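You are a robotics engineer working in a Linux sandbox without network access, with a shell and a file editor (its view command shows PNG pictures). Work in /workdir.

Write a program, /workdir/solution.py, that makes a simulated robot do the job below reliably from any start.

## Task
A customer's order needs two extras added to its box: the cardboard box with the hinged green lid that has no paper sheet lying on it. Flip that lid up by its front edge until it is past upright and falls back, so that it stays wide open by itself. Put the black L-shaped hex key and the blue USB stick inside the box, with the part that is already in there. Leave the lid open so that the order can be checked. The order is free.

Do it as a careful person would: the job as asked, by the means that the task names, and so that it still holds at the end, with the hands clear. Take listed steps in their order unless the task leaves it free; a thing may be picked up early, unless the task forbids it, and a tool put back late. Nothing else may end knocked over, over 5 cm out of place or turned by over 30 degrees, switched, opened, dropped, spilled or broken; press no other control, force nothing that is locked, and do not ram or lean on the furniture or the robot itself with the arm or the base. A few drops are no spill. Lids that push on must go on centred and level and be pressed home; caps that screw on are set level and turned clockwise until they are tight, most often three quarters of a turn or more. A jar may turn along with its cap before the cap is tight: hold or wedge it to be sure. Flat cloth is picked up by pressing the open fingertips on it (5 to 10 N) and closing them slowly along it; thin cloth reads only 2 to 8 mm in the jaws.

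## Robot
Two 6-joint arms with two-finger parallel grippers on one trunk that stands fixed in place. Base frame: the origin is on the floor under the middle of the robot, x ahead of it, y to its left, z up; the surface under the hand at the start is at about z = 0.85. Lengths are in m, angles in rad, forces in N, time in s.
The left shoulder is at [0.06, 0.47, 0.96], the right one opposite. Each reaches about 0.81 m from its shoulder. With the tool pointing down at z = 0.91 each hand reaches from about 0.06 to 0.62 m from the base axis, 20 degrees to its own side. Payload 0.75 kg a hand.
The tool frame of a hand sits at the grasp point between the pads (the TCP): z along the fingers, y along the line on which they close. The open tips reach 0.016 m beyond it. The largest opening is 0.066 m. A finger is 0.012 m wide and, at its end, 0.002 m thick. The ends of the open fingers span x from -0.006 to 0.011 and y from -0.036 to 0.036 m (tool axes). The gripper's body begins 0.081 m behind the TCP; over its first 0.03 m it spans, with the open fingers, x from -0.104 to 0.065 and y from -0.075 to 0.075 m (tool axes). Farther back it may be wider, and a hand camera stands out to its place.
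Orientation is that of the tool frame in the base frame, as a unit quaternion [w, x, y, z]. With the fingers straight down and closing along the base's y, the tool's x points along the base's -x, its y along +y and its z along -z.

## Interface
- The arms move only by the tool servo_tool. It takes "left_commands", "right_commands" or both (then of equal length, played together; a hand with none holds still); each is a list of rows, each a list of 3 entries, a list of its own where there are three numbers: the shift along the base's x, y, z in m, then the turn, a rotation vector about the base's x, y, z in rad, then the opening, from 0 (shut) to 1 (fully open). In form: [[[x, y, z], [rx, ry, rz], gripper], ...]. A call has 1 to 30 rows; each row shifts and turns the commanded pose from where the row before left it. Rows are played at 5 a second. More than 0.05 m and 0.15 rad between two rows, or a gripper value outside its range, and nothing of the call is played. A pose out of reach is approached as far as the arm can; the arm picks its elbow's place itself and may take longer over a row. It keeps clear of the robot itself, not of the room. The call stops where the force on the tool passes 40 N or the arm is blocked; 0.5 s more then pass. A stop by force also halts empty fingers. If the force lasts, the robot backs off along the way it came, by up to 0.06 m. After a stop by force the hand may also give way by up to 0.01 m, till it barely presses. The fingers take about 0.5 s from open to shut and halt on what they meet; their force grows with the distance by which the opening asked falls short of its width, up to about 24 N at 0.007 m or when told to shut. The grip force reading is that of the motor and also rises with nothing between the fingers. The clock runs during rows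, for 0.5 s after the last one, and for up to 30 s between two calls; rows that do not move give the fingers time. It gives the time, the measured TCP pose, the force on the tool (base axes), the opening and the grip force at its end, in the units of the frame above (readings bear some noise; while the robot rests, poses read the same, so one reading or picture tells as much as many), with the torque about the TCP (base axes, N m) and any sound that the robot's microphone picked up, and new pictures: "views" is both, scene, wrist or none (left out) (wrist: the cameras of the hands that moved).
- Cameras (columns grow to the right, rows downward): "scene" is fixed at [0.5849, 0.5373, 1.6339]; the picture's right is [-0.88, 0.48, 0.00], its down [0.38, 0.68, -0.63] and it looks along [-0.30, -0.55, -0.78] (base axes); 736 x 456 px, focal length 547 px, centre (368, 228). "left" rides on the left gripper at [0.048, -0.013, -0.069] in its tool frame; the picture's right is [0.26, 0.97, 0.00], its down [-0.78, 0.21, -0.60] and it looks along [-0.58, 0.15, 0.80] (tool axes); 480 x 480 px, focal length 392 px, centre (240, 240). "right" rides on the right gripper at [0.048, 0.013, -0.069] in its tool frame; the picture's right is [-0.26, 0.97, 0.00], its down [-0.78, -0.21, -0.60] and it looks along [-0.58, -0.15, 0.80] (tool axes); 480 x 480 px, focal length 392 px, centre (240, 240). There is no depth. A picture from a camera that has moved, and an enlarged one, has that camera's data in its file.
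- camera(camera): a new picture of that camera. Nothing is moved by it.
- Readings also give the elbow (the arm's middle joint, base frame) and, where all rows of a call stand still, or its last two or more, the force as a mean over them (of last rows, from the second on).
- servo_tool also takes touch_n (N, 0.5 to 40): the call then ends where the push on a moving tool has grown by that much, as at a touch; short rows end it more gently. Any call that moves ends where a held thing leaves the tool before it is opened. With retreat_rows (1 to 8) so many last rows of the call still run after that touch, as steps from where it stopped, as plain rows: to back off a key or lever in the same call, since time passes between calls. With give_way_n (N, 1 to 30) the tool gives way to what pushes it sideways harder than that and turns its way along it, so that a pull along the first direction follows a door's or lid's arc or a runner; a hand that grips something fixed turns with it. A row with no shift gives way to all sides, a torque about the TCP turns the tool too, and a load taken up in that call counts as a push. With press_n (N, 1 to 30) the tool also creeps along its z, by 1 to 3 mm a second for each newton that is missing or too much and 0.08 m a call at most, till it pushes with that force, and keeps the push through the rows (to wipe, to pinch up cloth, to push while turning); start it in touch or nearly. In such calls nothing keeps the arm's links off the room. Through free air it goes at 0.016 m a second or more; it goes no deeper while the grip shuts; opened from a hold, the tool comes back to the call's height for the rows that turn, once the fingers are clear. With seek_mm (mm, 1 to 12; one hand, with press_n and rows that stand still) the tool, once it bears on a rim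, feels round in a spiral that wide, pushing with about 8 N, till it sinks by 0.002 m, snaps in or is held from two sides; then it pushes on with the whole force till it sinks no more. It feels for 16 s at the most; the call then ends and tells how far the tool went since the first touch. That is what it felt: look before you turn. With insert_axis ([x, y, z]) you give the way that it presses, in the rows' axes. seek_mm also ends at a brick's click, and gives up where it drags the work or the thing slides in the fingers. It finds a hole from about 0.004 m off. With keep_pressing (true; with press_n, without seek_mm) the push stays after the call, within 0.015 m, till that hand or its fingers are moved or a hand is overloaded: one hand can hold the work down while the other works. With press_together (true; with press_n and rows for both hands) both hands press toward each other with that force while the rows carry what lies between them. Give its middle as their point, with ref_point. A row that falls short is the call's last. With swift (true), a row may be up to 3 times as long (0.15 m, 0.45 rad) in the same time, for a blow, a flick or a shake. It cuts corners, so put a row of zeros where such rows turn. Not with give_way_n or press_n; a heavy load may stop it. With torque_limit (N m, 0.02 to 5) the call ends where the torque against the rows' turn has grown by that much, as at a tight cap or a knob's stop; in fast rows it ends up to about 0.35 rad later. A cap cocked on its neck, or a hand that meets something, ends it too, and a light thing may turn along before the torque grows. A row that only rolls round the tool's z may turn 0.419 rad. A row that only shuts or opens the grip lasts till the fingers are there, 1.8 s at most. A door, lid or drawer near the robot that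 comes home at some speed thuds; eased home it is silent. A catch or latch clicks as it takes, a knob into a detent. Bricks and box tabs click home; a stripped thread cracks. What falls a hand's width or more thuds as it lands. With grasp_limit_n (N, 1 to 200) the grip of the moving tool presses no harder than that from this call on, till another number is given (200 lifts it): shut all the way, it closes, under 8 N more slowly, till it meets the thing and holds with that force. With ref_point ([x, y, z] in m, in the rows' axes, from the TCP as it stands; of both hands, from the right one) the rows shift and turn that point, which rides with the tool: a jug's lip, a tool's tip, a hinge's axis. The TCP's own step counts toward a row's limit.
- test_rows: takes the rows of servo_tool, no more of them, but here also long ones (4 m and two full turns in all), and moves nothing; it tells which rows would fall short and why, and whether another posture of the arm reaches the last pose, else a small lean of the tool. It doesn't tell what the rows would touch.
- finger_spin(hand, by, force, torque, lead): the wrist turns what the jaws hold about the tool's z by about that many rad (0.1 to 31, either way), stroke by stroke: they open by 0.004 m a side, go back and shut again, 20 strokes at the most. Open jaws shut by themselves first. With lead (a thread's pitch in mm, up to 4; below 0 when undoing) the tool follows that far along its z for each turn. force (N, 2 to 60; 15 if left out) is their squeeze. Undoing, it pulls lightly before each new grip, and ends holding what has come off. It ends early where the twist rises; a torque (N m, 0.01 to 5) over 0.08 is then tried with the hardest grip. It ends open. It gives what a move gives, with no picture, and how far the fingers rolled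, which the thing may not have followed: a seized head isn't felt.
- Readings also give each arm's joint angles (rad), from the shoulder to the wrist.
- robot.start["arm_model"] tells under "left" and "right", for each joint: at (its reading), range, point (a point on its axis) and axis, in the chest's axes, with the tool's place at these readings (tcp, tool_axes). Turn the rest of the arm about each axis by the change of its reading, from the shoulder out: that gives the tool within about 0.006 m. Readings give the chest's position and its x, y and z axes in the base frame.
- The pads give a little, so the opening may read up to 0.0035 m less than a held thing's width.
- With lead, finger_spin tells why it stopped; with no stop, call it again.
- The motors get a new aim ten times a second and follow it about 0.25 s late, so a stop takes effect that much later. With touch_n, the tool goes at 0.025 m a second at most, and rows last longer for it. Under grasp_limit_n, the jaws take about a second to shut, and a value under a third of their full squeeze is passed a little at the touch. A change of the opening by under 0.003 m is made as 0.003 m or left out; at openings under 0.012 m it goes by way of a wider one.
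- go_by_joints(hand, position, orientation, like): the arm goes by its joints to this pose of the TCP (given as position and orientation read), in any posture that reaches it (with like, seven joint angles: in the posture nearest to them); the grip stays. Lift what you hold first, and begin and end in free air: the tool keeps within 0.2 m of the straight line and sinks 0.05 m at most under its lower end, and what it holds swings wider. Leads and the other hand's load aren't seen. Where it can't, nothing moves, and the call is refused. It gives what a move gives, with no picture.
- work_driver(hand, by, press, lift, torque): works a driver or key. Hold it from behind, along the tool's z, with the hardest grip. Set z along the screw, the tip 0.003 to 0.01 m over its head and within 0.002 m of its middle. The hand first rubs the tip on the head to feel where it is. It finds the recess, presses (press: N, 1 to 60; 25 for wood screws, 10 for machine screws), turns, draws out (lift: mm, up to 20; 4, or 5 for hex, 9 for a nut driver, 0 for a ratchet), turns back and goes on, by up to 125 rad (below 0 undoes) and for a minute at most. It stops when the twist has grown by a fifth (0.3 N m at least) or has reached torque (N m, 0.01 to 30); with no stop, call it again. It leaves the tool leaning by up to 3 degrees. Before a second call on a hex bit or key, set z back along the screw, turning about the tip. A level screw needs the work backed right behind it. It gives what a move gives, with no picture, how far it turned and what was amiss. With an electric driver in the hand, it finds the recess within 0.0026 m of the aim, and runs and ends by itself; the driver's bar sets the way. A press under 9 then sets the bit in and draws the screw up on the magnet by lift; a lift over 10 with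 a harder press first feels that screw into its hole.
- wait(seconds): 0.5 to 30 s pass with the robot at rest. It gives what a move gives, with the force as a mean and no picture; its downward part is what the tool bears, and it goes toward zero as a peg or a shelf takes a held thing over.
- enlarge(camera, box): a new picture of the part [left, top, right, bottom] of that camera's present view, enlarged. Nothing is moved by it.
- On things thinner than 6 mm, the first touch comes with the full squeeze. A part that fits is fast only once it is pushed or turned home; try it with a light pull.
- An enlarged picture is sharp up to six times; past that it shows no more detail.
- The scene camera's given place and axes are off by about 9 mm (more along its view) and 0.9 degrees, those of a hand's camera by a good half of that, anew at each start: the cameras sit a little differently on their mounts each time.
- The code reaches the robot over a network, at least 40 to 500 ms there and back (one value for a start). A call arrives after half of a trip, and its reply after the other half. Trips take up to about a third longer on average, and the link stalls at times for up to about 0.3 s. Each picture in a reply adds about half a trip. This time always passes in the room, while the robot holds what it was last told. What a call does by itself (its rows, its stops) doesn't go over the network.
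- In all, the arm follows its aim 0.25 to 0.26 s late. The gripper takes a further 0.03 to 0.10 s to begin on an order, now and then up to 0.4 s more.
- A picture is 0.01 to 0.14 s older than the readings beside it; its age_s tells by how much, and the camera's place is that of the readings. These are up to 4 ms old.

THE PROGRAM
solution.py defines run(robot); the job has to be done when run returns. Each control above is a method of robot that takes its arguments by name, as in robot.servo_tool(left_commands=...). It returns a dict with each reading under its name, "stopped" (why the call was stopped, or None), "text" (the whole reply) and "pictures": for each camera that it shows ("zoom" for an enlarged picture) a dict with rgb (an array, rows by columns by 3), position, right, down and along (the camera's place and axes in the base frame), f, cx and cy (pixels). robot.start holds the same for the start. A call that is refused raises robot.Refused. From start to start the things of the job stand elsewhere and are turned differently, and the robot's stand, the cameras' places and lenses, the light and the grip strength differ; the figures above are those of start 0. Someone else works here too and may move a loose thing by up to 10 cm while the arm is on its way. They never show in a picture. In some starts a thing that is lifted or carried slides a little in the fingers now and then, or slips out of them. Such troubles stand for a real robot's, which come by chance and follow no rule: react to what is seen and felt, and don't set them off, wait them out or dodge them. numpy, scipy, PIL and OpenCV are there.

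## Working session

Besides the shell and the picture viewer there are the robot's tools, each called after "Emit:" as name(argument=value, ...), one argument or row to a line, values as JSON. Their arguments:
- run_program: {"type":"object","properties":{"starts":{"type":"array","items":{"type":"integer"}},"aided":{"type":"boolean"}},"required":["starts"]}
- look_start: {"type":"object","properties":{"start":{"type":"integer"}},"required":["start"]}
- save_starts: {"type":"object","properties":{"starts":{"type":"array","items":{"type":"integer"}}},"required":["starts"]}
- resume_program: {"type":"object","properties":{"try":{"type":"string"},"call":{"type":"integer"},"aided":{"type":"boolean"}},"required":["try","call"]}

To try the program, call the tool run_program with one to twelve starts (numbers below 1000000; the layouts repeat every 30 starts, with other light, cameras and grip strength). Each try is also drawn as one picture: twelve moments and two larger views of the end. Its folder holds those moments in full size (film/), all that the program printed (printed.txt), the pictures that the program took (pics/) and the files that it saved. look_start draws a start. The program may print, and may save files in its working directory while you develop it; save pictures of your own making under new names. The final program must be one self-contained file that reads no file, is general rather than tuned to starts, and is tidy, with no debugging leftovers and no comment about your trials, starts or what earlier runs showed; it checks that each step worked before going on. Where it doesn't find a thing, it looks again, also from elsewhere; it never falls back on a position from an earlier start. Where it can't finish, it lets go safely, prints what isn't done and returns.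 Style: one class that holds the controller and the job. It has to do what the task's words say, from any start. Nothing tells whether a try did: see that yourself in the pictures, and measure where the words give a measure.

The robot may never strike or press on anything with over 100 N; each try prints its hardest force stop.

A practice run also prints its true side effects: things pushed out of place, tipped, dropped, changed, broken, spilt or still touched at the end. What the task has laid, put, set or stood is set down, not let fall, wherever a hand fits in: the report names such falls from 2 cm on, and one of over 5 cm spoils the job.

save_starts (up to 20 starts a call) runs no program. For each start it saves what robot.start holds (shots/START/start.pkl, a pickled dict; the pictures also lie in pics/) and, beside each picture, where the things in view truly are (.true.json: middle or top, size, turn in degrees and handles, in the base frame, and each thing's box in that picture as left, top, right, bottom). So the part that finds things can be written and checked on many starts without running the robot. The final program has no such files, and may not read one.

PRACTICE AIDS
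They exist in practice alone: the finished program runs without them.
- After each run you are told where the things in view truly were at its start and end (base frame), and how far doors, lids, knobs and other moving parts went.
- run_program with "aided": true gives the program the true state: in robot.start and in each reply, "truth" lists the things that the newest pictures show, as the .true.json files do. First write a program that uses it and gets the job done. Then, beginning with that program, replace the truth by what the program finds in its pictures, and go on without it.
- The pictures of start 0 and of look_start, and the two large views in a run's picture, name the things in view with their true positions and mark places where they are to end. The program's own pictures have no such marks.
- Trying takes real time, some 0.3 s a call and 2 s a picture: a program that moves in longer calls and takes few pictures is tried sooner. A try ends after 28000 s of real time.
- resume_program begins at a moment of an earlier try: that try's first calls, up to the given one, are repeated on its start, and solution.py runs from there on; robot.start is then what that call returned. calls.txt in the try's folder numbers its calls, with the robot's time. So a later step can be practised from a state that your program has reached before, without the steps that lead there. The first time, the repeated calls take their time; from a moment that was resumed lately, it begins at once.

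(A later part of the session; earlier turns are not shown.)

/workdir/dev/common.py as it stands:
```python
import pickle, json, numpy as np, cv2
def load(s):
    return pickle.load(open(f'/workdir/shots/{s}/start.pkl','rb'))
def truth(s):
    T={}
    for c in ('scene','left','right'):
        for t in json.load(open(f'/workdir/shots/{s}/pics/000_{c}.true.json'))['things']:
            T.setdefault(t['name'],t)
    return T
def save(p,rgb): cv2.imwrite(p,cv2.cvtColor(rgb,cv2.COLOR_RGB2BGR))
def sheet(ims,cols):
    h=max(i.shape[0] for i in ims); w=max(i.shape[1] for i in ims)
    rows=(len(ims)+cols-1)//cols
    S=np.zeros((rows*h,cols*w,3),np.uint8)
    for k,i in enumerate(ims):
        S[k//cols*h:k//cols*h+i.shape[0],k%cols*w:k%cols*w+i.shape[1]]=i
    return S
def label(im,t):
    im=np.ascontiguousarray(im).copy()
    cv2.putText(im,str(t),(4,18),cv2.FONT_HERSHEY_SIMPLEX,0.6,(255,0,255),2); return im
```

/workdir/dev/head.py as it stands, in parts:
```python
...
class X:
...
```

View /workdir/v/a.png

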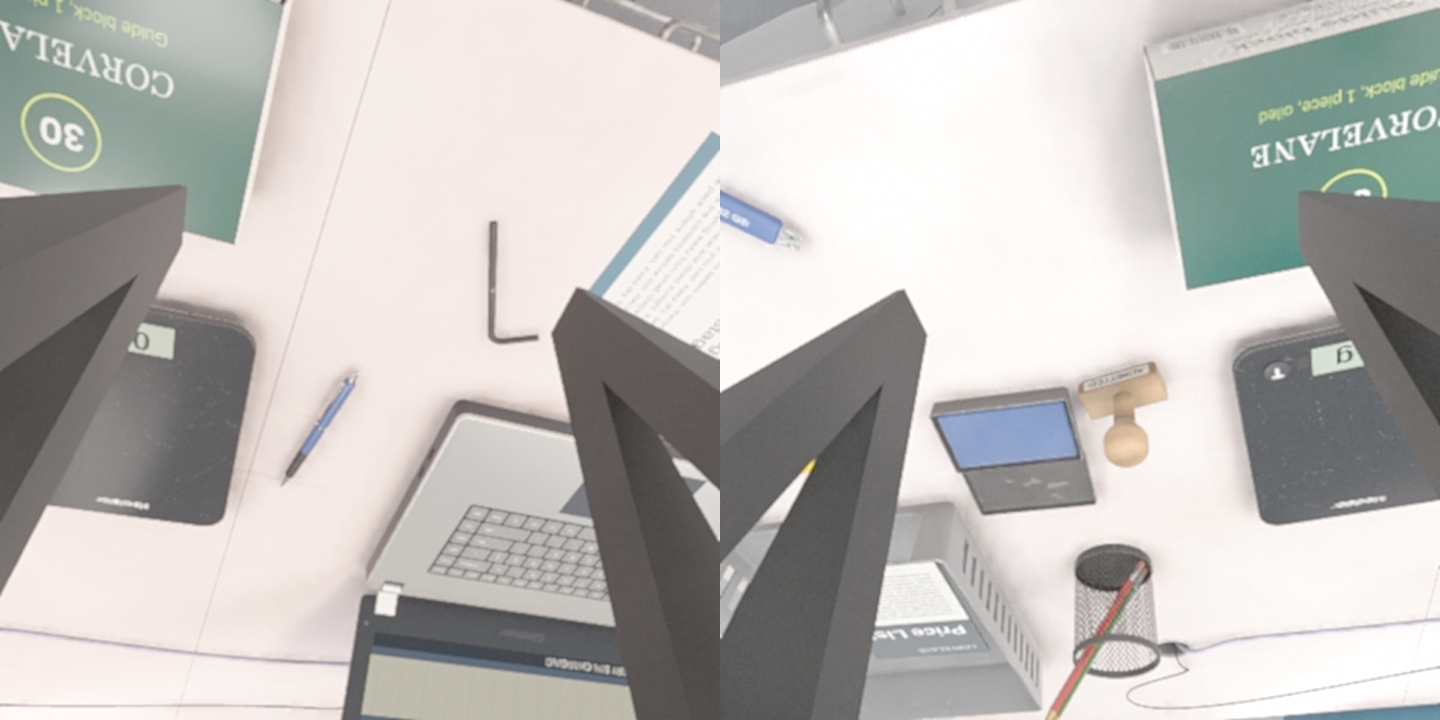

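```bash
cd /workdir/dev; cat > fing.py <<'E'
from common import *; from kin import *
from scipy.optimize import least_squares
from scipy.ndimage import map_coordinates
np.set_printoptions(precision=4,suppress=True,linewidth=200)
def mount(h):
    s=1 if h=='left' else -1
    r=np.array([0.2556*s,0.9668,0]); a=np.array([-0.577,0.1527*s,0.8024]); r/=np.linalg.norm(r); a-=r*(a@r); a/=np.linalg.norm(a)
    return np.array([0.0477,-0.0126*s,-0.0696]),np.array([r,np.cross(a,r),a]).T
def pr(P,p,R):
    d=(P-p)@R; return 240+392.3*d[...,:2]/d[...,2:]
def segs(m,gap):
    xa,xb,z,cx,dx,dy,t,y0=m; S=[]
    for s in(-1,1):
        y=gap/2+y0
        A=np.array([xa,s*y,z]);B=np.array([xb,s*y,z]);C=B+[cx,0,-0.035];A2=A+[0,s*t,0];D=A2+[dx,s*dy,-0.025]
        S+=[(A,B),(B,C),(D,A2)] if s<0 else [(B,A),(C,B),(A2,D)]
    return S
if __name__=='__main__':
    p,R=mount('left')
    obs={0:[(124.7,125.3),(121.3,163.3)],1:[(121.3,163.3),(0,398.7)],2:[(0,132),(120,123.5)],3:[(385.3,192),(368,222.7)],4:[(368,222.7),(424,480)],5:[(390,193),(480,241.3)]}
    def res(m,x,obs,p,R,gap):
        S=segs(m,gap); p=p+x[:3]; R=R@rot(x[3:]); out=[]
        for k,U in obs.items():
            if len(U)==0: continue
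            a,b=pr(np.array(S[k]),p,R); n=np.array([a[1]-b[1],b[0]-a[0]]); n/=np.linalg.norm(n)
            out.append((np.array(U)-a)@n)
        return np.concatenate(out)
    m=np.array([0.008,-0.004,0.016,-0.012,0.008,0.01,0.002,0.0])
    m=least_squares(lambda v:np.r_[res(v,np.zeros(6),obs,p,R,0.066),(v-m)*[1,1,1,1,1,1,1000,1e4]],m).x; print(m)
    data=[]
    for s in range(40):
        d=load(s)
        for h in('left','right'):
            g=cv2.GaussianBlur(np.log(d['pictures'][h]['rgb'].astype(np.float32).max(2)+60),(0,0),1.0)
            lin=cv2.GaussianBlur(d['pictures'][h]['rgb'].astype(np.float32).max(2),(0,0),1.0)
            p,R=mount(h); x=np.zeros(6); gap=d[h+'_finger_gap']
            for reach in(45,25,12,5,3):
                obs={}
                for k,(A,B) in enumerate(segs(m,gap)):
                    a,b=pr(np.array([A,B]),p+x[:3],R@rot(x[3:])); n=np.array([a[1]-b[1],b[0]-a[0]]); n/=np.linalg.norm(n)
                    U=[]
                    for t in np.linspace(0.12,0.88,12):
                        o=np.arange(-reach,reach+.01,.25); P=a+(b-a)*t+o[:,None]*n
                        if P.min()<2 or P.max()>477: continue
                        v=map_coordinates(lin,[P[:,1]-.5,P[:,0]-.5],order=1); gr=-(np.roll(v,-3)-np.roll(v,3)); gr[:3]=0;gr[-3:]=0
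                        i=gr.argmax()
                        if gr[i]>12: U.append(P[i])
                    obs[k]=U
                x=least_squares(lambda v:np.r_[res(m,v,obs,p,R,gap),v/np.array([.003]*3+[.005]*3)*0.5],x,loss='cauchy',f_scale=reach/5,x_scale=0.001).x
            r=res(m,x,obs,p,R,gap); 
            if len(r)>45 and np.median(abs(r))<1.5: data.append([obs,p,R,gap,x,s,h])
    print(len(data))
    from scipy.sparse import lil_matrix
    def allres(v):
        out=[]
        for i,(obs,p,R,gap,_,s,h) in enumerate(data):
            x=v[8+6*i:14+6*i]; out+=[res(v[:8],x,obs,p,R,gap),x/np.array([.003]*3+[.005]*3)*0.3]
        return np.concatenate(out+[[v[7]*1e5]])
    v0=np.r_[m,np.concatenate([d[4] for d in data])]
    sp=lil_matrix((len(allres(v0)),len(v0))); sp[:,:8]=1; k=0
    for i,d in enumerate(data):
        n=sum(len(u) for u in d[0].values())+6; sp[k:k+n,8+6*i:14+6*i]=1; k+=n
    sol=least_squares(allres,v0,jac_sparsity=sp,loss='soft_l1',f_scale=0.5,x_scale=0.001,max_nfev=60)
    print(sol.x[:8], np.median(abs(sol.fun))); X=sol.x[8:].reshape(-1,6); print(X.mean(0),X.std(0),abs(X).max(0))
E
time python3 fing.py
```

```text
[ 0.0106  0.0009  0.0143 -0.0062  0.0065  0.0067  0.0011 -0.001 ]
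80
[ 0.0083 -0.002   0.0181 -0.0059  0.0064  0.0069  0.0007 -0.    ] 0.17455984901483285
[ 0.0004  0.001  -0.0013  0.0071 -0.0022  0.0039] [0.0039 0.0031 0.0083 0.0212 0.0318 0.0333] [0.0148 0.0079 0.0272 0.1437 0.0841 0.1664]
real	0m16.755s
user	0m16.608s
sys	0m0.192s
```

```bash
cd /workdir/dev; cat >> fing.py <<'E'
    m=sol.x[:8]
    for d,x in list(zip(data,X))[:24]:
        r=res(m,x,*d[:4])
        x3=least_squares(lambda v:res(m,np.r_[v,0,0,0],*d[:4]),x[:3],loss='cauchy',x_scale=0.001).x; r3=res(m,np.r_[x3,0,0,0],*d[:4])
        print(d[5],d[6],[len(u) for u in d[0].values()],np.round(x*1e3,1),round(np.median(abs(r)),2),round(np.percentile(abs(r),90),2),'|',np.round(x3*1e3,1),round(np.median(abs(r3)),2))
    ims=[]
    for d,x in list(zip(data,X))[:6]:
        im=load(d[5])['pictures'][d[6]]['rgb'].copy()
        for A,B in segs(m,d[3]):
            a,b=pr(np.array([A,B]),d[1]+x[:3],d[2]@rot(x[3:])); cv2.line(im,tuple(np.int32(a-.5)),tuple(np.int32(b-.5)),(255,0,0),1)
        for U in d[0].values():
            for u in U: cv2.circle(im,tuple(np.int32(u)),1,(0,255,0),-1)
        ims.append(im)
    save('/workdir/v/a.png',sheet(ims,3))
E
python3 fing.py
```

```text
[ 0.0106  0.0009  0.0143 -0.0062  0.0065  0.0067  0.0011 -0.001 ]
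80
[ 0.0083 -0.002   0.0181 -0.0059  0.0064  0.0069  0.0007 -0.    ] 0.17455984901483285
[ 0.0004  0.001  -0.0013  0.0071 -0.0022  0.0039] [0.0039 0.0031 0.0083 0.0212 0.0318 0.0333] [0.0148 0.0079 0.0272 0.1437 0.0841 0.1664]
0 left [12, 11, 12, 12, 12, 12] [ -2.    4.1   0.8   5.  -29.6  -5.4] 0.1 0.26 | [-2.4  1.   1.3] 0.42
0 right [12, 12, 12, 12, 1, 4] [  3.6  -0.2 -16.5  25.9  16.1  47. ] 0.24 0.83 | [  2.9   3.7 -14.5] 0.43
1 left [12, 6, 12, 12, 12, 12] [ -0.3   0.4  -1.4   2.7 -29.7 -17.1] 0.17 0.49 | [-0.5 -3.1 -0.7] 0.52
1 right [12, 12, 12, 0, 6, 12] [ 1.4 -4.9 -0.4  2.  11.   4.1] 0.09 0.31 | [ 1.1 -3.9  0.2] 0.32
2 left [12, 3, 12, 12, 12, 12] [  1.5   0.1   0.4   6.5 -22.6  -8.1] 0.07 0.28 | [ 1.5 -2.4  1. ] 0.58
2 right [12, 12, 12, 3, 4, 8] [ 5.3  2.7 -3.9 38.6 42.  51.6] 0.26 0.99 | [ 3.   2.6 10.1] 0.41
3 left [12, 1, 3, 12, 11, 12] [  0.3  -0.7 -14.9  27.5 -47.8 -65.1] 0.28 1.03 | [  3.1  -8.6 -11.8] 0.27
3 right [12, 12, 10, 12, 1, 5] [-5.1  1.6 -4.4  5.9 43.3 31.3] 0.15 0.95 | [-5.2  6.9 -2.9] 0.37
4 left [12, 12, 12, 12, 12, 12] [ -5.1   2.9   0.5  -0.  -30.2 -11.6] 0.25 0.5 | [-6.   0.1  1.4] 0.85
4 right [12, 10, 12, 11, 2, 0] [  2.5  -6.1 -10.9  30.7  57.5  35.2] 0.3 1.18 | [  5.2   1.4 -12. ] 0.47
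5 left [8, 4, 12, 12, 12, 12] [ -0.8   0.9   2.8  -3.3 -32.3  -9.2] 0.09 0.27 | [-1.9 -2.3  3.2] 0.67
5 right [12, 12, 11, 12, 12, 12] [ 2.  -3.  -2.9 -0.7 26.5 -2.2] 0.18 0.42 | [ 1.3 -0.2 -2.8] 0.46
6 left [12, 1, 12, 12, 11, 12] [  1.6   4.5   4.2   7.2 -28.4   0.9] 0.06 0.29 | [1.4 1.4 4.7] 0.33
6 right [12, 12, 12, 12, 3, 6] [ 3.2  2.3 -9.5 23.6 22.2 43.3] 0.27 0.86 | [  5.    5.3 -13.9] 1.3
7 left [12, 7, 12, 12, 12, 12] [  4.7   1.7  -1.1  12.  -31.5  -5.2] 0.1 0.46 | [ 4.7 -1.9 -0.3] 0.62
7 right [12, 12, 6, 3, 7, 10] [ -7.4   4.    9.6   1.9 -10.1  69.5] 0.29 1.61 | [-9.8  3.7 11.7] 1.88
8 left [12, 6, 12, 12, 12, 9] [ -1.9   1.2   8.6   1.6 -36.2  -2.2] 0.1 0.25 | [-2.7 -2.3  9.1] 0.35
8 right [12, 12, 12, 12, 0, 7] [ 0.2 -0.7  0.5 32.7 36.7 46.7] 0.25 0.93 | [ 2.1  3.5 -3.8] 1.2
9 left [11, 0, 9, 12, 12, 12] [-3.2  6.3  1.8  4.9  6.1 -6.4] 0.25 0.7 | [-2.6  6.7  2. ] 0.31
9 right [12, 12, 7, 12, 4, 3] [ -1.2  -0.6   2.9 -62.2 -13.7  31.1] 0.22 6.68 | [-3.5 -2.8  0.1] 0.83
10 left [11, 4, 0, 12, 12, 12] [  -7.5   -7.9  -14.8  143.7   78.  -166.4] 0.84 2.6 | [17.9 -8.4 -8.9] 0.59
10 right [12, 12, 11, 1, 7, 11] [-4.7 -3.6  7.1 -5.3 29.4 12.2] 0.09 0.23 | [-5.9 -1.2  8. ] 0.83
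11 left [12, 1, 3, 12, 12, 12] [  5.5  -1.4 -21.9  17.1  -9.8 -51. ] 0.24 0.74 | [  9.2  -4.2 -22.4] 0.55
11 right [12, 12, 12, 12, 1, 11] [ 5.6 -0.9 -3.  20.4  2.1 28.3] 0.09 0.27 | [ 8.2  0.3 -1.8] 0.5
```

View /workdir/v/a.png

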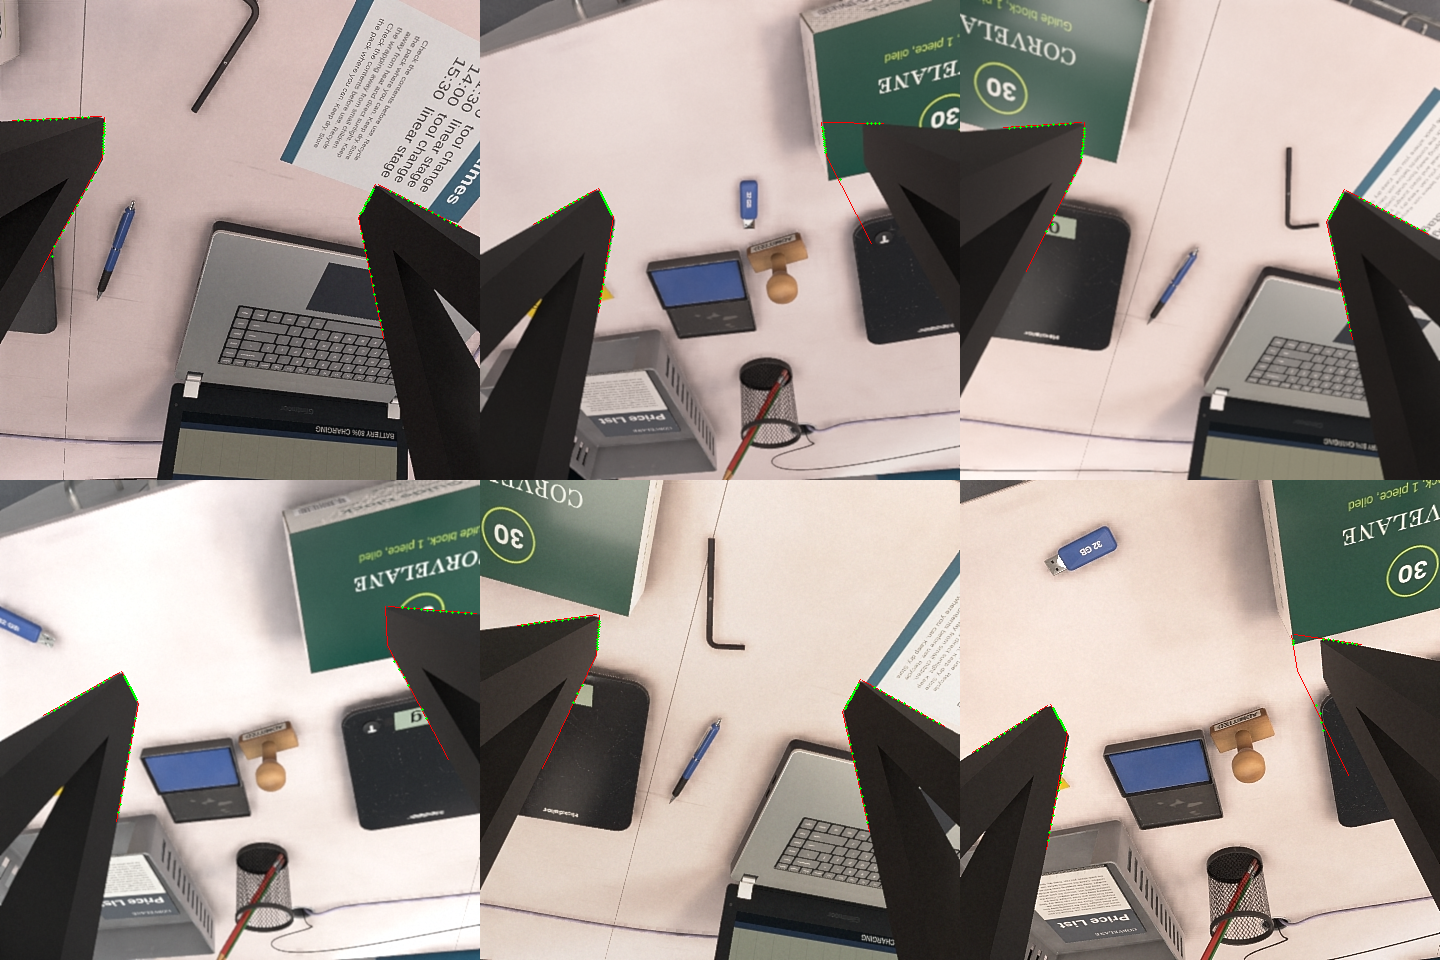

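```bash
cd /workdir; cat > dev/rec.py <<'E'


class Recorder:
    """Development only: keeps every reply."""
    def __init__(s, robot):
        s._r = robot; s.start = robot.start; s.Refused = robot.Refused; s.log = []; s.truth = {}; s.tag = ''
        s.keep('start', {}, robot.start)
    def keep(s, name, args, r):
        import cv2
        for t in r.get('truth') or []: s.truth[t['name']] = t
        d = {k: v for k, v in r.items() if k not in ('pictures', 'truth')}
        d['truth'] = {k: v for k, v in s.truth.items() if 'box' in k or 'block' in k or k in ('hex key', 'usb stick')}
        d['pictures'] = {c: dict(p, rgb=cv2.imencode('.png', p['rgb'])[1]) for c, p in (r.get('pictures') or {}).items()}
        s.log.append((name, args, d, s.tag))
    def __getattr__(s, name):
        def call(**k):
            r = getattr(s._r, name)(**k); s.keep(name, k, r); return r
        return call
    def save(s):
        import pickle
        pickle.dump(s.log, open('log.pkl', 'wb'))
E
cat > dev/ctl.py <<'E'
import numpy as np, cv2
from scipy.spatial.transform import Rotation
HANDS=('left','right')
DOWN=np.diag([-1.,1,-1]); UP=np.array([0,0,1.])
PLAY=np.array([3,14,10,5,5,4])*1e-3
def turn(v): return Rotation.from_rotvec(v).as_matrix()
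def vector(R): return Rotation.from_matrix(R).as_rotvec()
def facing(yaw=0.,pitch=0.): return turn([0,0,yaw])@turn([0,-pitch,0])@DOWN
class Ctl:
    def __init__(self,robot):
        self.robot=robot; self.state=dict(robot.start); self.arms={}; self.aim={}; self.side={}; self.grip={}
        chest=np.array(self.state['chest position']); A=np.array(self.state['chest axes']).T
        for h in HANDS:
            m=robot.start['arm_model'][h]; live=np.linalg.norm(m['axis'],axis=1)>.5
            axes=np.array(m['axis'])[live]@A.T
            self.arms[h]=dict(live=live,at=np.array(m['at'])[live],range=np.array(m['range'])[live],points=np.array(m['point'])[live]@A.T+chest,axes=axes/np.linalg.norm(axes,axis=1)[:,None],tcp=A@m['tcp']+chest,R=Rotation.from_matrix(A@np.array(m['tool_axes']).T).as_matrix())
            self.aim[h]=self.joints(h); self.side[h]=np.zeros(6); self.grip[h]=1.
    def joints(self,h): return np.array(self.state[h+'_joint angles'])[self.arms[h]['live']]
    def pose(self,h):
        w,x,y,z=self.state[h+'_orientation']
        return np.array(self.state[h+'_position']),Rotation.from_quat([x,y,z,w]).as_matrix()
    def forward(self,h,q):
        a=self.arms[h]; R=np.eye(3); t=np.zeros(3); P=[]; Z=[]
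        for p,z,Q in zip(a['points'],a['axes'],turn(a['axes']*(q-a['at'])[:,None])):
            P.append(R@p+t); Z.append(R@z); t=t+R@(p-Q@p); R=R@Q
        p=R@a['tcp']+t
        return p,R@a['R'],np.vstack([np.cross(Z,p-np.array(P)).T,np.transpose(Z)])
    def inverse(self,h,p,R,q):
        q=np.array(q)
        for _ in range(40):
            p0,R0,J=self.forward(h,q); e=np.r_[p-p0,vector(R@R0.T)]
            if np.abs(e).max()<1e-5: return q
            dq=np.linalg.solve(J.T@J+1e-5*np.eye(6),J.T@e); q+=dq/max(1,np.abs(dq).max()/.3)
        return None
    def follow(self,h,poses,grip=None,hold=0,**opt):
        if grip is not None: self.grip[h]=grip
        q=self.inverse(h,*self.pose(h),self.joints(h)); aim=self.aim[h].copy(); side=self.side[h].copy(); rows=[]
        p0,R0,_=self.forward(h,aim)
        for p,R in poses:
            qn=self.inverse(h,p,R,q)
            if qn is None: print('no ik',p); break
            dq=qn-q; s=np.where(np.abs(dq)>.0015,np.sign(dq),side)
            aim=aim+dq+PLAY*(s-side); side=s; q=qn
            p1,R1,_=self.forward(h,aim)
            rows.append([(p1-p0).tolist(),vector(R1@R0.T).tolist(),self.grip[h]]); p0,R0=p1,R1
        rows+=[[[0,0,0],[0,0,0],self.grip[h]]]*hold
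        self.aim[h],self.side[h]=aim,side
        while rows:
            r=self.robot.servo_tool(**{h+'_commands':rows[:30]},**opt); rows=rows[30:]
            self.state.update(r)
            if r['stopped']: print('stopped',r['stopped']); break
        return r
    def go(self,h,p,R,grip=None,step=.025,tol=None,hold=0,**opt):
        for k in range(4):
            p0,R0=self.pose(h); d=p-p0; w=vector(R@R0.T)
            if k and (tol is None or np.linalg.norm(d)<tol): break
            n=int(max(1,np.ceil(np.linalg.norm(d)/step),np.ceil(np.linalg.norm(w)/.1)))
            r=self.follow(h,[(p0+d*t,turn(w*t)@R0) for t in np.arange(1,n+1)/n],grip,hold,**opt)
            p0,R0=self.pose(h)
            print(h,k,np.round(p,3),'err',np.round((p0-p)*1e3,1),np.round(np.degrees(vector(R0@R.T)),1))
        return r
E
cat dev/ctl.py dev/rec.py - > solution.py <<'E'
def run(robot):
    rb=Recorder(robot); c=Ctl(rb); T=rb.truth; A=np.array; rad=np.radians
    def shot(h,tag):
        rb.tag=tag; r=rb.camera(camera=h); rb.log[-1][2].update({k:v for k,v in c.state.items() if k.startswith(h)}); rb.tag=''
    try:
        b=A(T['large stock box']['centre']); b[2]=0.85
        park={'left':A([.25,.4,1.1]),'right':A([.25,-.4,1.1])}
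        c.go('right',park['right'],DOWN); c.go('left',park['left'],DOWN); shot('scene','parked')
        for h,n,s in(('right','usb stick',-1),('left','hex key',1)):
            shot(h,'park')
            c.go(h,A([.26,b[1]+s*.25,1.08]),DOWN); shot(h,'survey')
            o=A(T[n]['centre']); yaw=(rad(T[n]['yaw'])+np.pi/2)%np.pi-np.pi/2; R=facing(yaw)
            if c.inverse(h,o+[0,0,.09],R,c.joints(h)) is not None:
                c.go(h,o+[0,0,.14],R); c.go(h,o+[0,0,.08],R,tol=.002); shot(h,'above')
                c.go(h,o+[0,0,.04],R,tol=.002); shot(h,'near')
                c.go(h,o+[0,0,.04],R,grip=.5,hold=3); shot(h,'half')
                c.go(h,o+[0,0,.04],R,grip=.0,hold=3); shot(h,'shut')
                c.go(h,o+[0,0,.17],R,grip=1.)
            c.go(h,b+[-.07,s*(0.0 if s>0 else .04),.19],facing(0,rad(5))); shot(h,'box')
            if h=='left':
                c.go(h,b+[-.09,0,.13],facing(0,rad(30))); shot(h,'box30')
                c.go(h,b+[-.115,0,.10],facing(0,rad(60)));
                c.go(h,b+[-.115,0,.06],facing(0,rad(60)),tol=.002); shot(h,'box60')
                c.go(h,b+[-.09,0,.06],facing(0,rad(60)),tol=.002); shot(h,'box60')
                c.go(h,b+[-.09,0,.075],facing(0,rad(60)),tol=.002); shot(h,'box60')
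            else: c.go(h,park[h],DOWN)
    finally: rb.save()
E
```

```text
(no output)
```

Emit:
run_program(
  starts=[5,20,7],
  aided=true,
)

```text
start 5: the program ran to its end; ended at 47 s after 46 calls; force stops 0; side effects: none; picture: runs/011_start5/film.png
truly, at the start (base frame, m): large stock box lid middle [0.356, 0.1, 0.91], turned to -0.0 degrees (shut 0.0, open 165.0); hex key middle [0.322, 0.272, 0.852], turned 56.0 degrees; usb stick middle [0.306, -0.173, 0.854], turned 173.0 degrees; lid middle [0.54, -0.46, 1.06], turned -70.0 degrees; large stock box middle [0.36, 0.1, 0.88], turned -90.0 degrees; water bottle middle [0.54, -0.46, 0.956], turned -70.0 degrees; kitchen scale tare button middle [0.527, 0.071, 0.869], slid to -0.0 (shut 0.0, open 0.002); index card middle [0.53, -0.32, 0.851], turned -85.0 degrees; pen middle [0.59, 0.27, 0.855], turned -10.0 degrees; kitchen scale middle [0.61, 0.13, 0.859], turned -87.0 degrees; demo flyer middle [0.385, 0.52, 0.85], its own corners [[0.3, 0.423, 0.85], [0.448, 0.408, 0.85], [0.47, 0.617, 0.85], [0.322, 0.632, 0.85]], 100% lying open; rubber stamp middle [0.53, -0.04, 0.889], turned -82.0 degrees
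truly, at the end (base frame, m): large stock box lid middle [0.356, 0.1, 0.91], turned to -0.0 degrees (shut 0.0, open 165.0); hex key middle [0.322, 0.272, 0.852], turned 56.0 degrees; usb stick middle [0.306, -0.173, 0.854], turned 173.0 degrees; large stock box middle [0.36, 0.1, 0.88], turned -90.0 degrees; kitchen scale tare button middle [0.527, 0.071, 0.869], slid to -0.0 (shut 0.0, open 0.002); rubber stamp middle [0.53, -0.04, 0.889], turned -82.0 degrees; lid middle [0.54, -0.46, 1.06], turned -70.0 degrees; water bottle middle [0.54, -0.46, 0.956], turned -70.0 degrees; kitchen scale middle [0.61, 0.13, 0.859], turned -87.0 degrees; pen middle [0.59, 0.27, 0.855], turned -10.0 degrees; ink pad middle [0.59, -0.14, 0.858], turned -94.0 degrees; index card middle [0.53, -0.32, 0.851], turned -85.0 degrees
truly, parts that move: large stock box lid turns from 0 (shut) to 165 (open) degrees: -0 at the start, -0 to -0 on the way, -0 at the end; kitchen scale tare button slides from 0 (shut) to 2 (open) mm: -0 at the start, -0 to -0 on the way, -0 at the end; grey laptop right key slides from 0 (shut) to 2 (open) mm: -0 at the start, -0 to -0 on the way, -0 at the end; grey laptop down key slides from 0 (shut) to 2 (open) mm: -0 at the start, -0 to -0 on the way, -0 at the end; grey laptop up key slides from 0 (shut) to 2 (open) mm: -0 at the start, -0 to -0 on the way, -0 at the end; grey laptop left key slides from 0 (shut) to 2 (open) mm: -0 at the start, -0 to -0 on the way, -0 at the end; grey laptop ctrl key slides from 0 (shut) to 2 (open) mm: -0 at the start, -0 to -0 on the way, -0 at the end; grey laptop alt key slides from 0 (shut) to 2 (open) mm: -0 at the start, -0 to -0 on the way, -0 at the end
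right 0 [ 0.25 -0.4   1.1 ] err [-1.4 -0.4  1. ] [-0.2  0.2  0. ]
left 0 [0.25 0.4  1.1 ] err [-1.2  0.9  2.2] [-0.3  0.3  0. ]
right 0 [ 0.26 -0.15  1.08] err [ 0.8  0.9 -5.8] [-1.  -0.1 -0.2]
right 0 [ 0.306 -0.173  0.994] err [-0.4 -0.5  0. ] [ 0.1  0.1 -0.1]
right 0 [ 0.306 -0.173  0.934] err [ 0.7 -0.5  0.2] [ 0.1  0.3 -0.2]
right 0 [ 0.306 -0.173  0.894] err [-0.2 -0.6 -0.4] [-0.1 -0.5  0.2]
right 0 [ 0.306 -0.173  0.894] err [0.2 1.6 0.2] [-0.  -0.1 -0.2]
right 0 [ 0.306 -0.173  0.894] err [-2.  -2.1 -2. ] [-0.5  0.6 -0.2]
right 0 [ 0.306 -0.173  1.024] err [1.4 2.  0.5] [0.6 0.2 0.7]
no ik [0.29174 0.0369  1.03845]
right 0 [0.29 0.06 1.04] err [  3.8 -46.8  -4.3] [-0.2  0.5 -1.6]
right 0 [ 0.25 -0.4   1.1 ] err [-2.3  3.3  7.6] [ 1.1 -1.1  0.3]
left 0 [0.26 0.35 1.08] err [ 0.7 -1.1 -0.1] [0. 0. 0.]
left 0 [0.322 0.272 0.992] err [-2.4  0.3 -2.5] [ 1.2 -0.4 -0.5]
left 0 [0.322 0.272 0.932] err [-3.  -0.1  0.3] [-0.   0.3  0.3]
left 1 [0.322 0.272 0.932] err [ 2.3  0.4 -0.1] [-0.1 -0.2 -0.1]
left 2 [0.322 0.272 0.932] err [-0.8  0.7 -1.1] [0.4 0.2 0.5]
left 0 [0.322 0.272 0.892] err [-1.3 -0.8  0.8] [-0.3 -0.  -0.1]
left 0 [0.322 0.272 0.892] err [ 3.3 -0.3  0.1] [-0.2 -0.4 -0.1]
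left 0 [0.322 0.272 0.892] err [-2.7  1.9 -3.2] [0.7 0.5 0.1]
left 0 [0.322 0.272 1.022] err [ 2.2 -1.5  1.3] [ 0.4 -0.  -0.1]
left 0 [0.29 0.1  1.04] err [-0.9  0.8 -0.1] [-1.   0.9 -0.5]
left 0 [0.27 0.1  0.98] err [-0.6 -1.3 -4.2] [ 0.5  0.2 -0.2]
left 0 [0.245 0.1   0.95 ] err [-0.4  1.4  3.3] [-0.1 -0.3 -0.2]
left 0 [0.245 0.1   0.91 ] err [-1.4 -0.3  0.7] [-0.2 -0.2 -0.5]
left 0 [0.27 0.1  0.91] err [ 0.6 -1.  -0.2] [-0.1 -0.3  0.1]
left 0 [0.27  0.1   0.925] err [ 0.8  1.6 -3.7] [0.4 0.3 0.4]
left 1 [0.27  0.1   0.925] err [ 0.9 -0.5  1.3] [ 0.4 -0.1  0.2]

start 20: the program ran to its end; ended at 86 s after 55 calls; force stops 0; side effects: none; picture: runs/011_start20/film.png
truly, at the start (base frame, m): large stock box lid middle [0.306, 0.05, 0.91], turned to -0.0 degrees (shut 0.0, open 165.0); hex key middle [0.372, 0.199, 0.852], turned -20.0 degrees; usb stick middle [0.279, -0.099, 0.854], turned 102.0 degrees; large stock box middle [0.31, 0.05, 0.88], turned -90.0 degrees; rubber stamp middle [0.48, -0.09, 0.889], turned -82.0 degrees; kitchen scale tare button middle [0.477, 0.02, 0.869], slid to -0.0 (shut 0.0, open 0.002); pen middle [0.54, 0.22, 0.855], turned -10.0 degrees; ink pad middle [0.54, -0.19, 0.858], turned -94.0 degrees; kitchen scale middle [0.56, 0.08, 0.859], turned -87.0 degrees; demo flyer middle [0.335, 0.47, 0.85], its own corners [[0.251, 0.373, 0.85], [0.398, 0.358, 0.85], [0.42, 0.567, 0.85], [0.272, 0.582, 0.85]], 100% lying open; grey laptop right key middle [0.575, 0.373, 0.873], slid to -0.0 (shut 0.0, open 0.002); grey laptop down key middle [0.575, 0.391, 0.873], slid to -0.0 (shut 0.0, open 0.002); grey laptop end key middle [0.593, 0.373, 0.873], slid to -0.0 (shut 0.0, open 0.002); grey laptop pgdn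 key middle [0.61, 0.373, 0.873], slid to -0.0 (shut 0.0, open 0.002); grey laptop shift key middle [0.592, 0.407, 0.873], slid to -0.0 (shut 0.0, open 0.002); index card middle [0.48, -0.37, 0.851], turned -85.0 degrees
truly, at the end (base frame, m): large stock box lid middle [0.306, 0.05, 0.91], turned to -0.0 degrees (shut 0.0, open 165.0); hex key middle [0.372, 0.199, 0.852], turned -20.0 degrees; usb stick middle [0.279, -0.099, 0.854], turned 102.0 degrees; large stock box middle [0.31, 0.05, 0.88], turned -90.0 degrees; lid middle [0.49, -0.51, 1.06], turned -70.0 degrees; kitchen scale tare button middle [0.477, 0.02, 0.869], slid to -0.0 (shut 0.0, open 0.002); rubber stamp middle [0.48, -0.09, 0.889], turned -82.0 degrees; water bottle middle [0.49, -0.51, 0.956], turned -70.0 degrees; index card middle [0.48, -0.37, 0.851], turned -85.0 degrees; kitchen scale middle [0.56, 0.08, 0.859], turned -87.0 degrees; pen middle [0.54, 0.22, 0.855], turned -10.0 degrees; ink pad middle [0.54, -0.19, 0.858], turned -94.0 degrees; demo flyer middle [0.335, 0.47, 0.85], its own corners [[0.251, 0.373, 0.85], [0.398, 0.358, 0.85], [0.42, 0.567, 0.85], [0.272, 0.582, 0.85]], 100% lying open
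truly, parts that move: large stock box lid turns from 0 (shut) to 165 (open) degrees: -0 at the start, -0 to -0 on the way, -0 at the end; kitchen scale tare button slides from 0 (shut) to 2 (open) mm: -0 at the start, -0 to -0 on the way, -0 at the end; grey laptop right key slides from 0 (shut) to 2 (open) mm: -0 at the start, -0 to -0 on the way, -0 at the end; grey laptop down key slides from 0 (shut) to 2 (open) mm: -0 at the start, -0 to -0 on the way, -0 at the end; grey laptop end key slides from 0 (shut) to 2 (open) mm: -0 at the start, -0 to -0 on the way, -0 at the end; grey laptop pgdn key slides from 0 (shut) to 2 (open) mm: -0 at the start, -0 to -0 on the way, -0 at the end; grey laptop shift key slides from 0 (shut) to 2 (open) mm: -0 at the start, -0 to -0 on the way, -0 at the end; grey laptop space key slides from 0 (shut) to 2 (open) mm: -0 at the start, -0 to -0 on the way, -0 at the end
right 0 [ 0.25 -0.4   1.1 ] err [-1.  -1.4  6.5] [0.5 0.2 0.2]
left 0 [0.25 0.4  1.1 ] err [-0.7  1.1  2.2] [-0.3  0.1 -0.1]
right 0 [ 0.26 -0.2   1.08] err [-4.5  2.1 -2.5] [ 0.2 -0.6 -0.1]
right 0 [ 0.279 -0.099  0.994] err [-1.4 -0.7 -3.1] [-1.6 -0.6  0.3]
right 0 [ 0.279 -0.099  0.934] err [-1.7 -1.8  0.4] [-0.3 -0.  -0.2]
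right 1 [ 0.279 -0.099  0.934] err [1.6 0.5 0. ] [ 0.3 -0.2 -0.2]
right 0 [ 0.279 -0.099  0.894] err [-0.6 -3.  -0.4] [-0.1  0.1 -0.2]
right 1 [ 0.279 -0.099  0.894] err [-0.8 -0.1  0. ] [-0.2  0.1  0.1]
right 0 [ 0.279 -0.099  0.894] err [0.3 2.6 0.6] [ 0.3 -0.1  0.3]
right 0 [ 0.279 -0.099  0.894] err [ 1.8 -2.6 -3.4] [-0.5 -0.3 -0.3]
right 0 [ 0.279 -0.099  1.024] err [ 0.1  4.1 -2. ] [0.  0.6 0.5]
right 0 [0.24 0.01 1.04] err [ 0.3 -0.6  2.5] [1.4 0.4 0.4]
right 0 [ 0.25 -0.4   1.1 ] err [ 2.3  1.4 11.3] [1.3 0.1 0.3]
left 0 [0.26 0.3  1.08] err [ 0.  -4.2 -0.3] [-0.3 -0.5 -0.1]
left 0 [0.372 0.199 0.992] err [-2.1  1.6 -4.9] [ 0.2  0.3 -0.3]
left 0 [0.372 0.199 0.932] err [-2.2  1.9 -1.3] [0.5 0.6 0.1]
left 1 [0.372 0.199 0.932] err [ 1.9 -1.8  1.2] [-0.4 -0.3  0.1]
left 2 [0.372 0.199 0.932] err [-0.3  1.8 -2.1] [0.5 0.3 0.1]
left 3 [0.372 0.199 0.932] err [ 1.4 -2.6  0. ] [-0.4 -0.3 -0.1]
left 0 [0.372 0.199 0.892] err [-4.   0.9  2.1] [-0.2  0.2 -0.3]
left 1 [0.372 0.199 0.892] err [2.6 0.2 0.2] [ 0.1 -0.2  0.5]
left 2 [0.372 0.199 0.892] err [-0.4 -0.7 -1.5] [-0.1  0.2 -0.1]
left 0 [0.372 0.199 0.892] err [-1.   0.7 -2.5] [ 0.4  0.2 -0.3]
left 0 [0.372 0.199 0.892] err [ 3.3 -2.   2. ] [-0.5 -0.3  0.4]
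left 0 [0.372 0.199 1.022] err [ 0.5  0.  -2.8] [0.2 0.4 0.5]
left 0 [0.24 0.05 1.04] err [-0.2  1.2  4.2] [ 0.1 -1.4 -0.6]
left 0 [0.22 0.05 0.98] err [-2.5  3.7 -6.2] [0.8 0.2 0.2]
left 0 [0.195 0.05  0.95 ] err [ 0.8 -1.   3.4] [ 0.2 -0.3  0.1]
left 0 [0.195 0.05  0.91 ] err [0.4 0.8 0.9] [-0.2 -0.3  0. ]
left 0 [0.22 0.05 0.91] err [ 0.9  1.  -3.1] [ 0.4  0.1 -0.2]
left 1 [0.22 0.05 0.91] err [-0.1 -2.3  0.7] [-0.1 -0.   0.1]
left 2 [0.22 0.05 0.91] err [-0.3  2.2 -2.6] [ 0.3  0.1 -0.1]
left 3 [0.22 0.05 0.91] err [-0.1 -0.9  2.1] [-0.1 -0.2 -0.3]
left 0 [0.22  0.05  0.925] err [-1.2 -1.  -1.6] [-0.2  0.3  0.3]
left 1 [0.22  0.05  0.925] err [ 0.8  1.3 -1.4] [ 0.3 -0.  -0.1]
left 2 [0.22  0.05  0.925] err [-0.1 -0.6  1.5] [-0.1 -0.  -0.1]

start 7: the program ran to its end; ended at 67 s after 55 calls; force stops 0; side effects: none; picture: runs/011_start7/film.png
truly, at the start (base frame, m): large stock box lid middle [0.356, 0.0, 0.91], turned to -0.0 degrees (shut 0.0, open 165.0); hex key middle [0.43, 0.222, 0.852], turned -46.0 degrees; usb stick middle [0.41, -0.341, 0.854], turned 135.0 degrees; large stock box middle [0.36, 0.0, 0.88], turned -90.0 degrees; rubber stamp middle [0.53, -0.14, 0.889], turned -82.0 degrees; kitchen scale tare button middle [0.527, -0.029, 0.869], slid to -0.0 (shut 0.0, open 0.002); pen middle [0.59, 0.17, 0.855], turned -10.0 degrees; ink pad middle [0.59, -0.24, 0.858], turned -94.0 degrees; kitchen scale middle [0.61, 0.03, 0.859], turned -87.0 degrees; demo flyer middle [0.385, 0.42, 0.85], its own corners [[0.3, 0.323, 0.85], [0.448, 0.308, 0.85], [0.47, 0.517, 0.85], [0.322, 0.532, 0.85]], 100% lying open
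truly, at the end (base frame, m): large stock box lid middle [0.356, 0.0, 0.91], turned to -0.0 degrees (shut 0.0, open 165.0); hex key middle [0.43, 0.222, 0.852], turned -46.0 degrees; usb stick middle [0.41, -0.341, 0.854], turned 135.0 degrees; large stock box middle [0.36, 0.0, 0.88], turned -90.0 degrees; kitchen scale tare button middle [0.527, -0.029, 0.869], slid to -0.0 (shut 0.0, open 0.002); rubber stamp middle [0.53, -0.14, 0.889], turned -82.0 degrees; lid middle [0.54, -0.56, 1.06], turned -70.0 degrees; kitchen scale middle [0.61, 0.03, 0.859], turned -87.0 degrees; pen middle [0.59, 0.17, 0.855], turned -10.0 degrees; water bottle middle [0.54, -0.56, 0.956], turned -70.0 degrees; index card middle [0.53, -0.42, 0.851], turned -85.0 degrees; ink pad middle [0.59, -0.24, 0.858], turned -94.0 degrees; demo flyer middle [0.385, 0.42, 0.85], its own corners [[0.3, 0.323, 0.85], [0.448, 0.308, 0.85], [0.47, 0.517, 0.85], [0.322, 0.532, 0.85]], 100% lying open
truly, parts that move: large stock box lid turns from 0 (shut) to 165 (open) degrees: -0 at the start, -0 to -0 on the way, -0 at the end; kitchen scale tare button slides from 0 (shut) to 2 (open) mm: -0 at the start, -0 to -0 on the way, -0 at the end; grey laptop ctrl key slides from 0 (shut) to 2 (open) mm: -0 at the start, -0 to -0 on the way, -0 at the end; grey laptop left key slides from 0 (shut) to 2 (open) mm: -0 at the start, -0 to -0 on the way, -0 at the end; grey laptop up key slides from 0 (shut) to 2 (open) mm: -0 at the start, -0 to -0 on the way, -0 at the end; grey laptop down key slides from 0 (shut) to 2 (open) mm: -0 at the start, -0 to -0 on the way, -0 at the end; grey laptop right key slides from 0 (shut) to 2 (open) mm: -0 at the start, -0 to -0 on the way, -0 at the end; grey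 laptop alt key slides from 0 (shut) to 2 (open) mm: -0 at the start, -0 to -0 on the way, -0 at the end
right 0 [ 0.25 -0.4   1.1 ] err [-0.8 -1.3  6. ] [0.6 0.2 0.2]
left 0 [0.25 0.4  1.1 ] err [-1.8  0.6  4.7] [-0.5 -0.1 -0.1]
right 0 [ 0.26 -0.25  1.08] err [-1.7  1.4 -1.8] [ 0.  -0.7 -0.2]
right 0 [ 0.41  -0.341  0.994] err [-1.7 -0.8 -1.8] [-0.5 -0.4  0.6]
right 0 [ 0.41  -0.341  0.934] err [-2.5  0.5 -0.9] [-0.   0.5 -0.4]
right 1 [ 0.41  -0.341  0.934] err [2.3 0.5 0.2] [ 0.2 -0.2 -0. ]
right 2 [ 0.41  -0.341  0.934] err [-1.7 -0.6 -2.7] [-0.1  0.6 -0. ]
right 3 [ 0.41  -0.341  0.934] err [1.8 0.5 0.4] [-0.2 -0.2 -0. ]
right 0 [ 0.41  -0.341  0.894] err [-2.6  1.   1.6] [ 0.4 -0.   0.2]
right 1 [ 0.41  -0.341  0.894] err [ 3.3 -2.   0.9] [-0.2 -0.5 -0.1]
right 2 [ 0.41  -0.341  0.894] err [-4.2  0.  -3.2] [ 0.4  0.8 -0. ]
right 3 [ 0.41  -0.341  0.894] err [2.  0.2 1.5] [-0.5 -0.4 -0. ]
right 0 [ 0.41  -0.341  0.894] err [-2.5 -0.3 -2.5] [ 0.3  0.6 -0. ]
right 0 [ 0.41  -0.341  0.894] err [4.1 0.7 2.5] [-0. -1. -0.]
right 0 [ 0.41  -0.341  1.024] err [ 0.6  0.7 -0.1] [-0.1  0.3  0.3]
right 0 [ 0.29 -0.04  1.04] err [-2.8  1.2 -3. ] [ 0.2 -0.   0. ]
right 0 [ 0.25 -0.4   1.1 ] err [-0.3  0.   9.7] [1.  0.3 0.2]
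left 0 [0.26 0.25 1.08] err [-0.1 -3.7 -2.5] [ 0.  -0.3 -0.1]
left 0 [0.43  0.222 0.992] err [-0.5  1.  -5.7] [0.1 0.9 0.1]
left 0 [0.43  0.222 0.932] err [-0.3  2.4 -0.3] [ 0.2  0.4 -0.2]
left 1 [0.43  0.222 0.932] err [-1.3 -1.6 -2.9] [ 0.2  0.1 -0.3]
left 2 [0.43  0.222 0.932] err [ 1.  -0.9  0.7] [-0.6  0.3  0.6]
left 0 [0.43  0.222 0.892] err [-1.   0.5  2.5] [ 0.1 -0.4 -0.4]
left 1 [0.43  0.222 0.892] err [-0.2 -1.4 -0.4] [ 0.   0.1 -0.2]
left 0 [0.43  0.222 0.892] err [-0.3  1.9 -2.2] [0.  0.6 0.4]
left 0 [0.43  0.222 0.892] err [-1.4 -0.1 -2.4] [ 0.3  0.1 -0.3]
left 0 [0.43  0.222 1.022] err [ 2.5 -2.4  3.4] [ 0.3 -0.6  0.3]
left 0 [0.29 0.   1.04] err [-0.6  1.3  1.9] [-0.8 -1.3  0.1]
left 0 [0.27 0.   0.98] err [-0.3 -4.1 -5.6] [0.7 0.1 0.2]
left 0 [0.245 0.    0.95 ] err [0.3 0.8 5. ] [-0.5 -0.4 -0.3]
left 0 [0.245 0.    0.91 ] err [-0.6  0.9 -0.8] [ 0.  -0.3  0. ]
left 0 [0.27 0.   0.91] err [ 2.  -1.3  1.3] [-0.4 -0.   0.2]
left 1 [0.27 0.   0.91] err [-0.3  1.4 -3.3] [ 0.5  0.1 -0.2]
left 2 [0.27 0.   0.91] err [ 0.5 -0.6  1.8] [ 0.3 -0.3  0. ]
left 0 [0.27  0.    0.925] err [-1.5 -0.5 -2.9] [-0.2  0.4  0.1]
left 1 [0.27  0.    0.925] err [ 1.1  0.6 -0.2] [0.2 0.3 0.1]
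```

```bash
cd /workdir/dev; cat >> common.py <<'E'
def log(run):
    L=pickle.load(open(f'/workdir/runs/{run}/log.pkl','rb'))
    for e in L:
        for p in e[2]['pictures'].values(): p['rgb']=cv2.imdecode(p['rgb'],1)
    return L
E
cat > a.py <<'E'
from common import *; from kin import *
np.set_printoptions(precision=1,suppress=True,linewidth=200)
ims=[]
for run in('011_start5','011_start20','011_start7'):
  L=log(run); st=L[0][2]
  for h in('left','right'):
    A=Arm(st,h); p,R=A.fk(A.at); qp=A.at; rows=[]; qprev=A.at
    for name,args,r,tag in L[1:]:
        if h+'_commands' not in args: continue
        for d,w,g in args[h+'_commands']:
            pp,RR=p,R
            p=p+d; R=rot(w)@R
        q=np.array(r[h+'_joint angles'])[A.idx]; qc=A.ik(p,R,q)
        rows.append(np.r_[qc-q,q-qprev,len(args[h+'_commands'])]); qprev=q
    rows=np.array(rows); E=rows[:,:6]*1e3; D=rows[:,6:12]*1e3
    print(run,h,' | '.join('%.0f±%.0f %.0f±%.0f'%(np.mean(E[D[:,j]>2,j]),np.std(E[D[:,j]>2,j]),np.mean(E[D[:,j]<-2,j]),np.std(E[D[:,j]<-2,j])) for j in range(6)))
    if run=='011_start7' and h=='left':
        for e,d in zip(E,D): print(e[:5],d[:5])
  if run!='011_start7':
    for name,args,r,tag in L:
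      if tag in('survey','near','box','box30','box60','half'): ims.append(label(cv2.resize(list(r['pictures'].values())[0]['rgb'],None,fx=.55,fy=.55,interpolation=cv2.INTER_AREA),tag))
save('/workdir/v/a.png',sheet(ims,6))
E
python3 a.py
```

```text
011_start5 left -0±5 -7±5 | 20±4 -14±10 | -4±8 -22±6 | 12±9 4±7 | 2±4 -8±4 | -1±9 -10±7
011_start5 right -2±4 -10±4 | 6±2 -16±8 | 4±5 -17±3 | 12±4 7±4 | 3±3 -4±5 | -3±4 -13±5
011_start20 left -0±4 -0±6 | 19±10 -12±11 | -10±9 -25±7 | -0±10 0±9 | 7±3 -2±4 | 5±5 -1±5
011_start20 right -4±6 -3±12 | 24±4 -16±7 | 9±15 -20±10 | 13±17 9±12 | -3±14 -18±5 | -8±10 -11±14
011_start7 left 5±7 5±8 | 19±6 -19±7 | -6±14 -26±16 | -12±14 -6±15 | 8±14 -5±11 | 8±10 -1±13
[  7.9  -7.3  22.7 -11.5  -8.4] [-704.9 -798.   901.6    8.1 -121.5]
[ 10.3  22.  -10.   -7.5 -12.6] [ 499.  316. -171.  -12. -141.]
[  8.1  15.1 -16.4 -15.1 -10. ] [-257.  513. -342.   10. -156.]
[ 12.4  11.9   4.4 -22.1 -18.6] [   0.   37.  133.   -5. -174.]
[ 12.2  10.7  -3.3 -19.6 -11.5] [ 11.   1.   7.  -4. -14.]
[ 11.9 -21.3 -15.3 -22.   -4.9] [-11.   0. -12.  14.   9.]
[ 15.7  16.9  -2.2 -27.3 -11.9] [   7.   35.   80.  -17. -119.]
[  8.1  14.7 -17.  -18.8  -4.8] [ -1.  12. -12.   7.   5.]
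[ 12.4 -16.9  -0.5 -24.2 -15.6] [-7.  0.  8.  5. -2.]
[ 16.2 -21.5  -3.2 -30.5 -16.5] [  8.   0.   2. -10.  -3.]
[  8.8 -28.8   0.9 -20.  -13.9] [   4.  -94. -323.   -7.  403.]
[  1.7  33.6 -56.2  -1.2  29.2] [ 555.  286. -513.  -86.  175.]
[ -1.7 -23.6  -8.3  -1.3   4.6] [ 192. -104.  489. -431. -404.]
[ -2.1  19.2 -18.1   6.9  16.5] [ 202.   31.  276. -587.  -10.]
[ -4.9  18.3 -25.4  13.    3.8] [  2.  82.  29. -22. -38.]
[ -7.   17.7 -37.   12.    7.4] [-59.   4. -21. -16. -44.]
[ -0.  -12.8 -25.   13.9  12.3] [ 3.  1. 16. -2. -4.]
[ -0.1 -14.1 -38.7  14.8  15. ] [  0.  -1. -14.   0.  11.]
[ -2.2 -18.9 -36.9  17.4  16.5] [  2. -23.  -5.  20.   7.]
[ -4.9 -18.2 -33.6   2.7  16.3] [-5. -5. -2. -2.  3.]
011_start7 right 5±4 3±5 | 24±3 -10±3 | 2±14 -19±6 | 0±8 -1±3 | 4±9 -4±5 | 5±3 2±7
```

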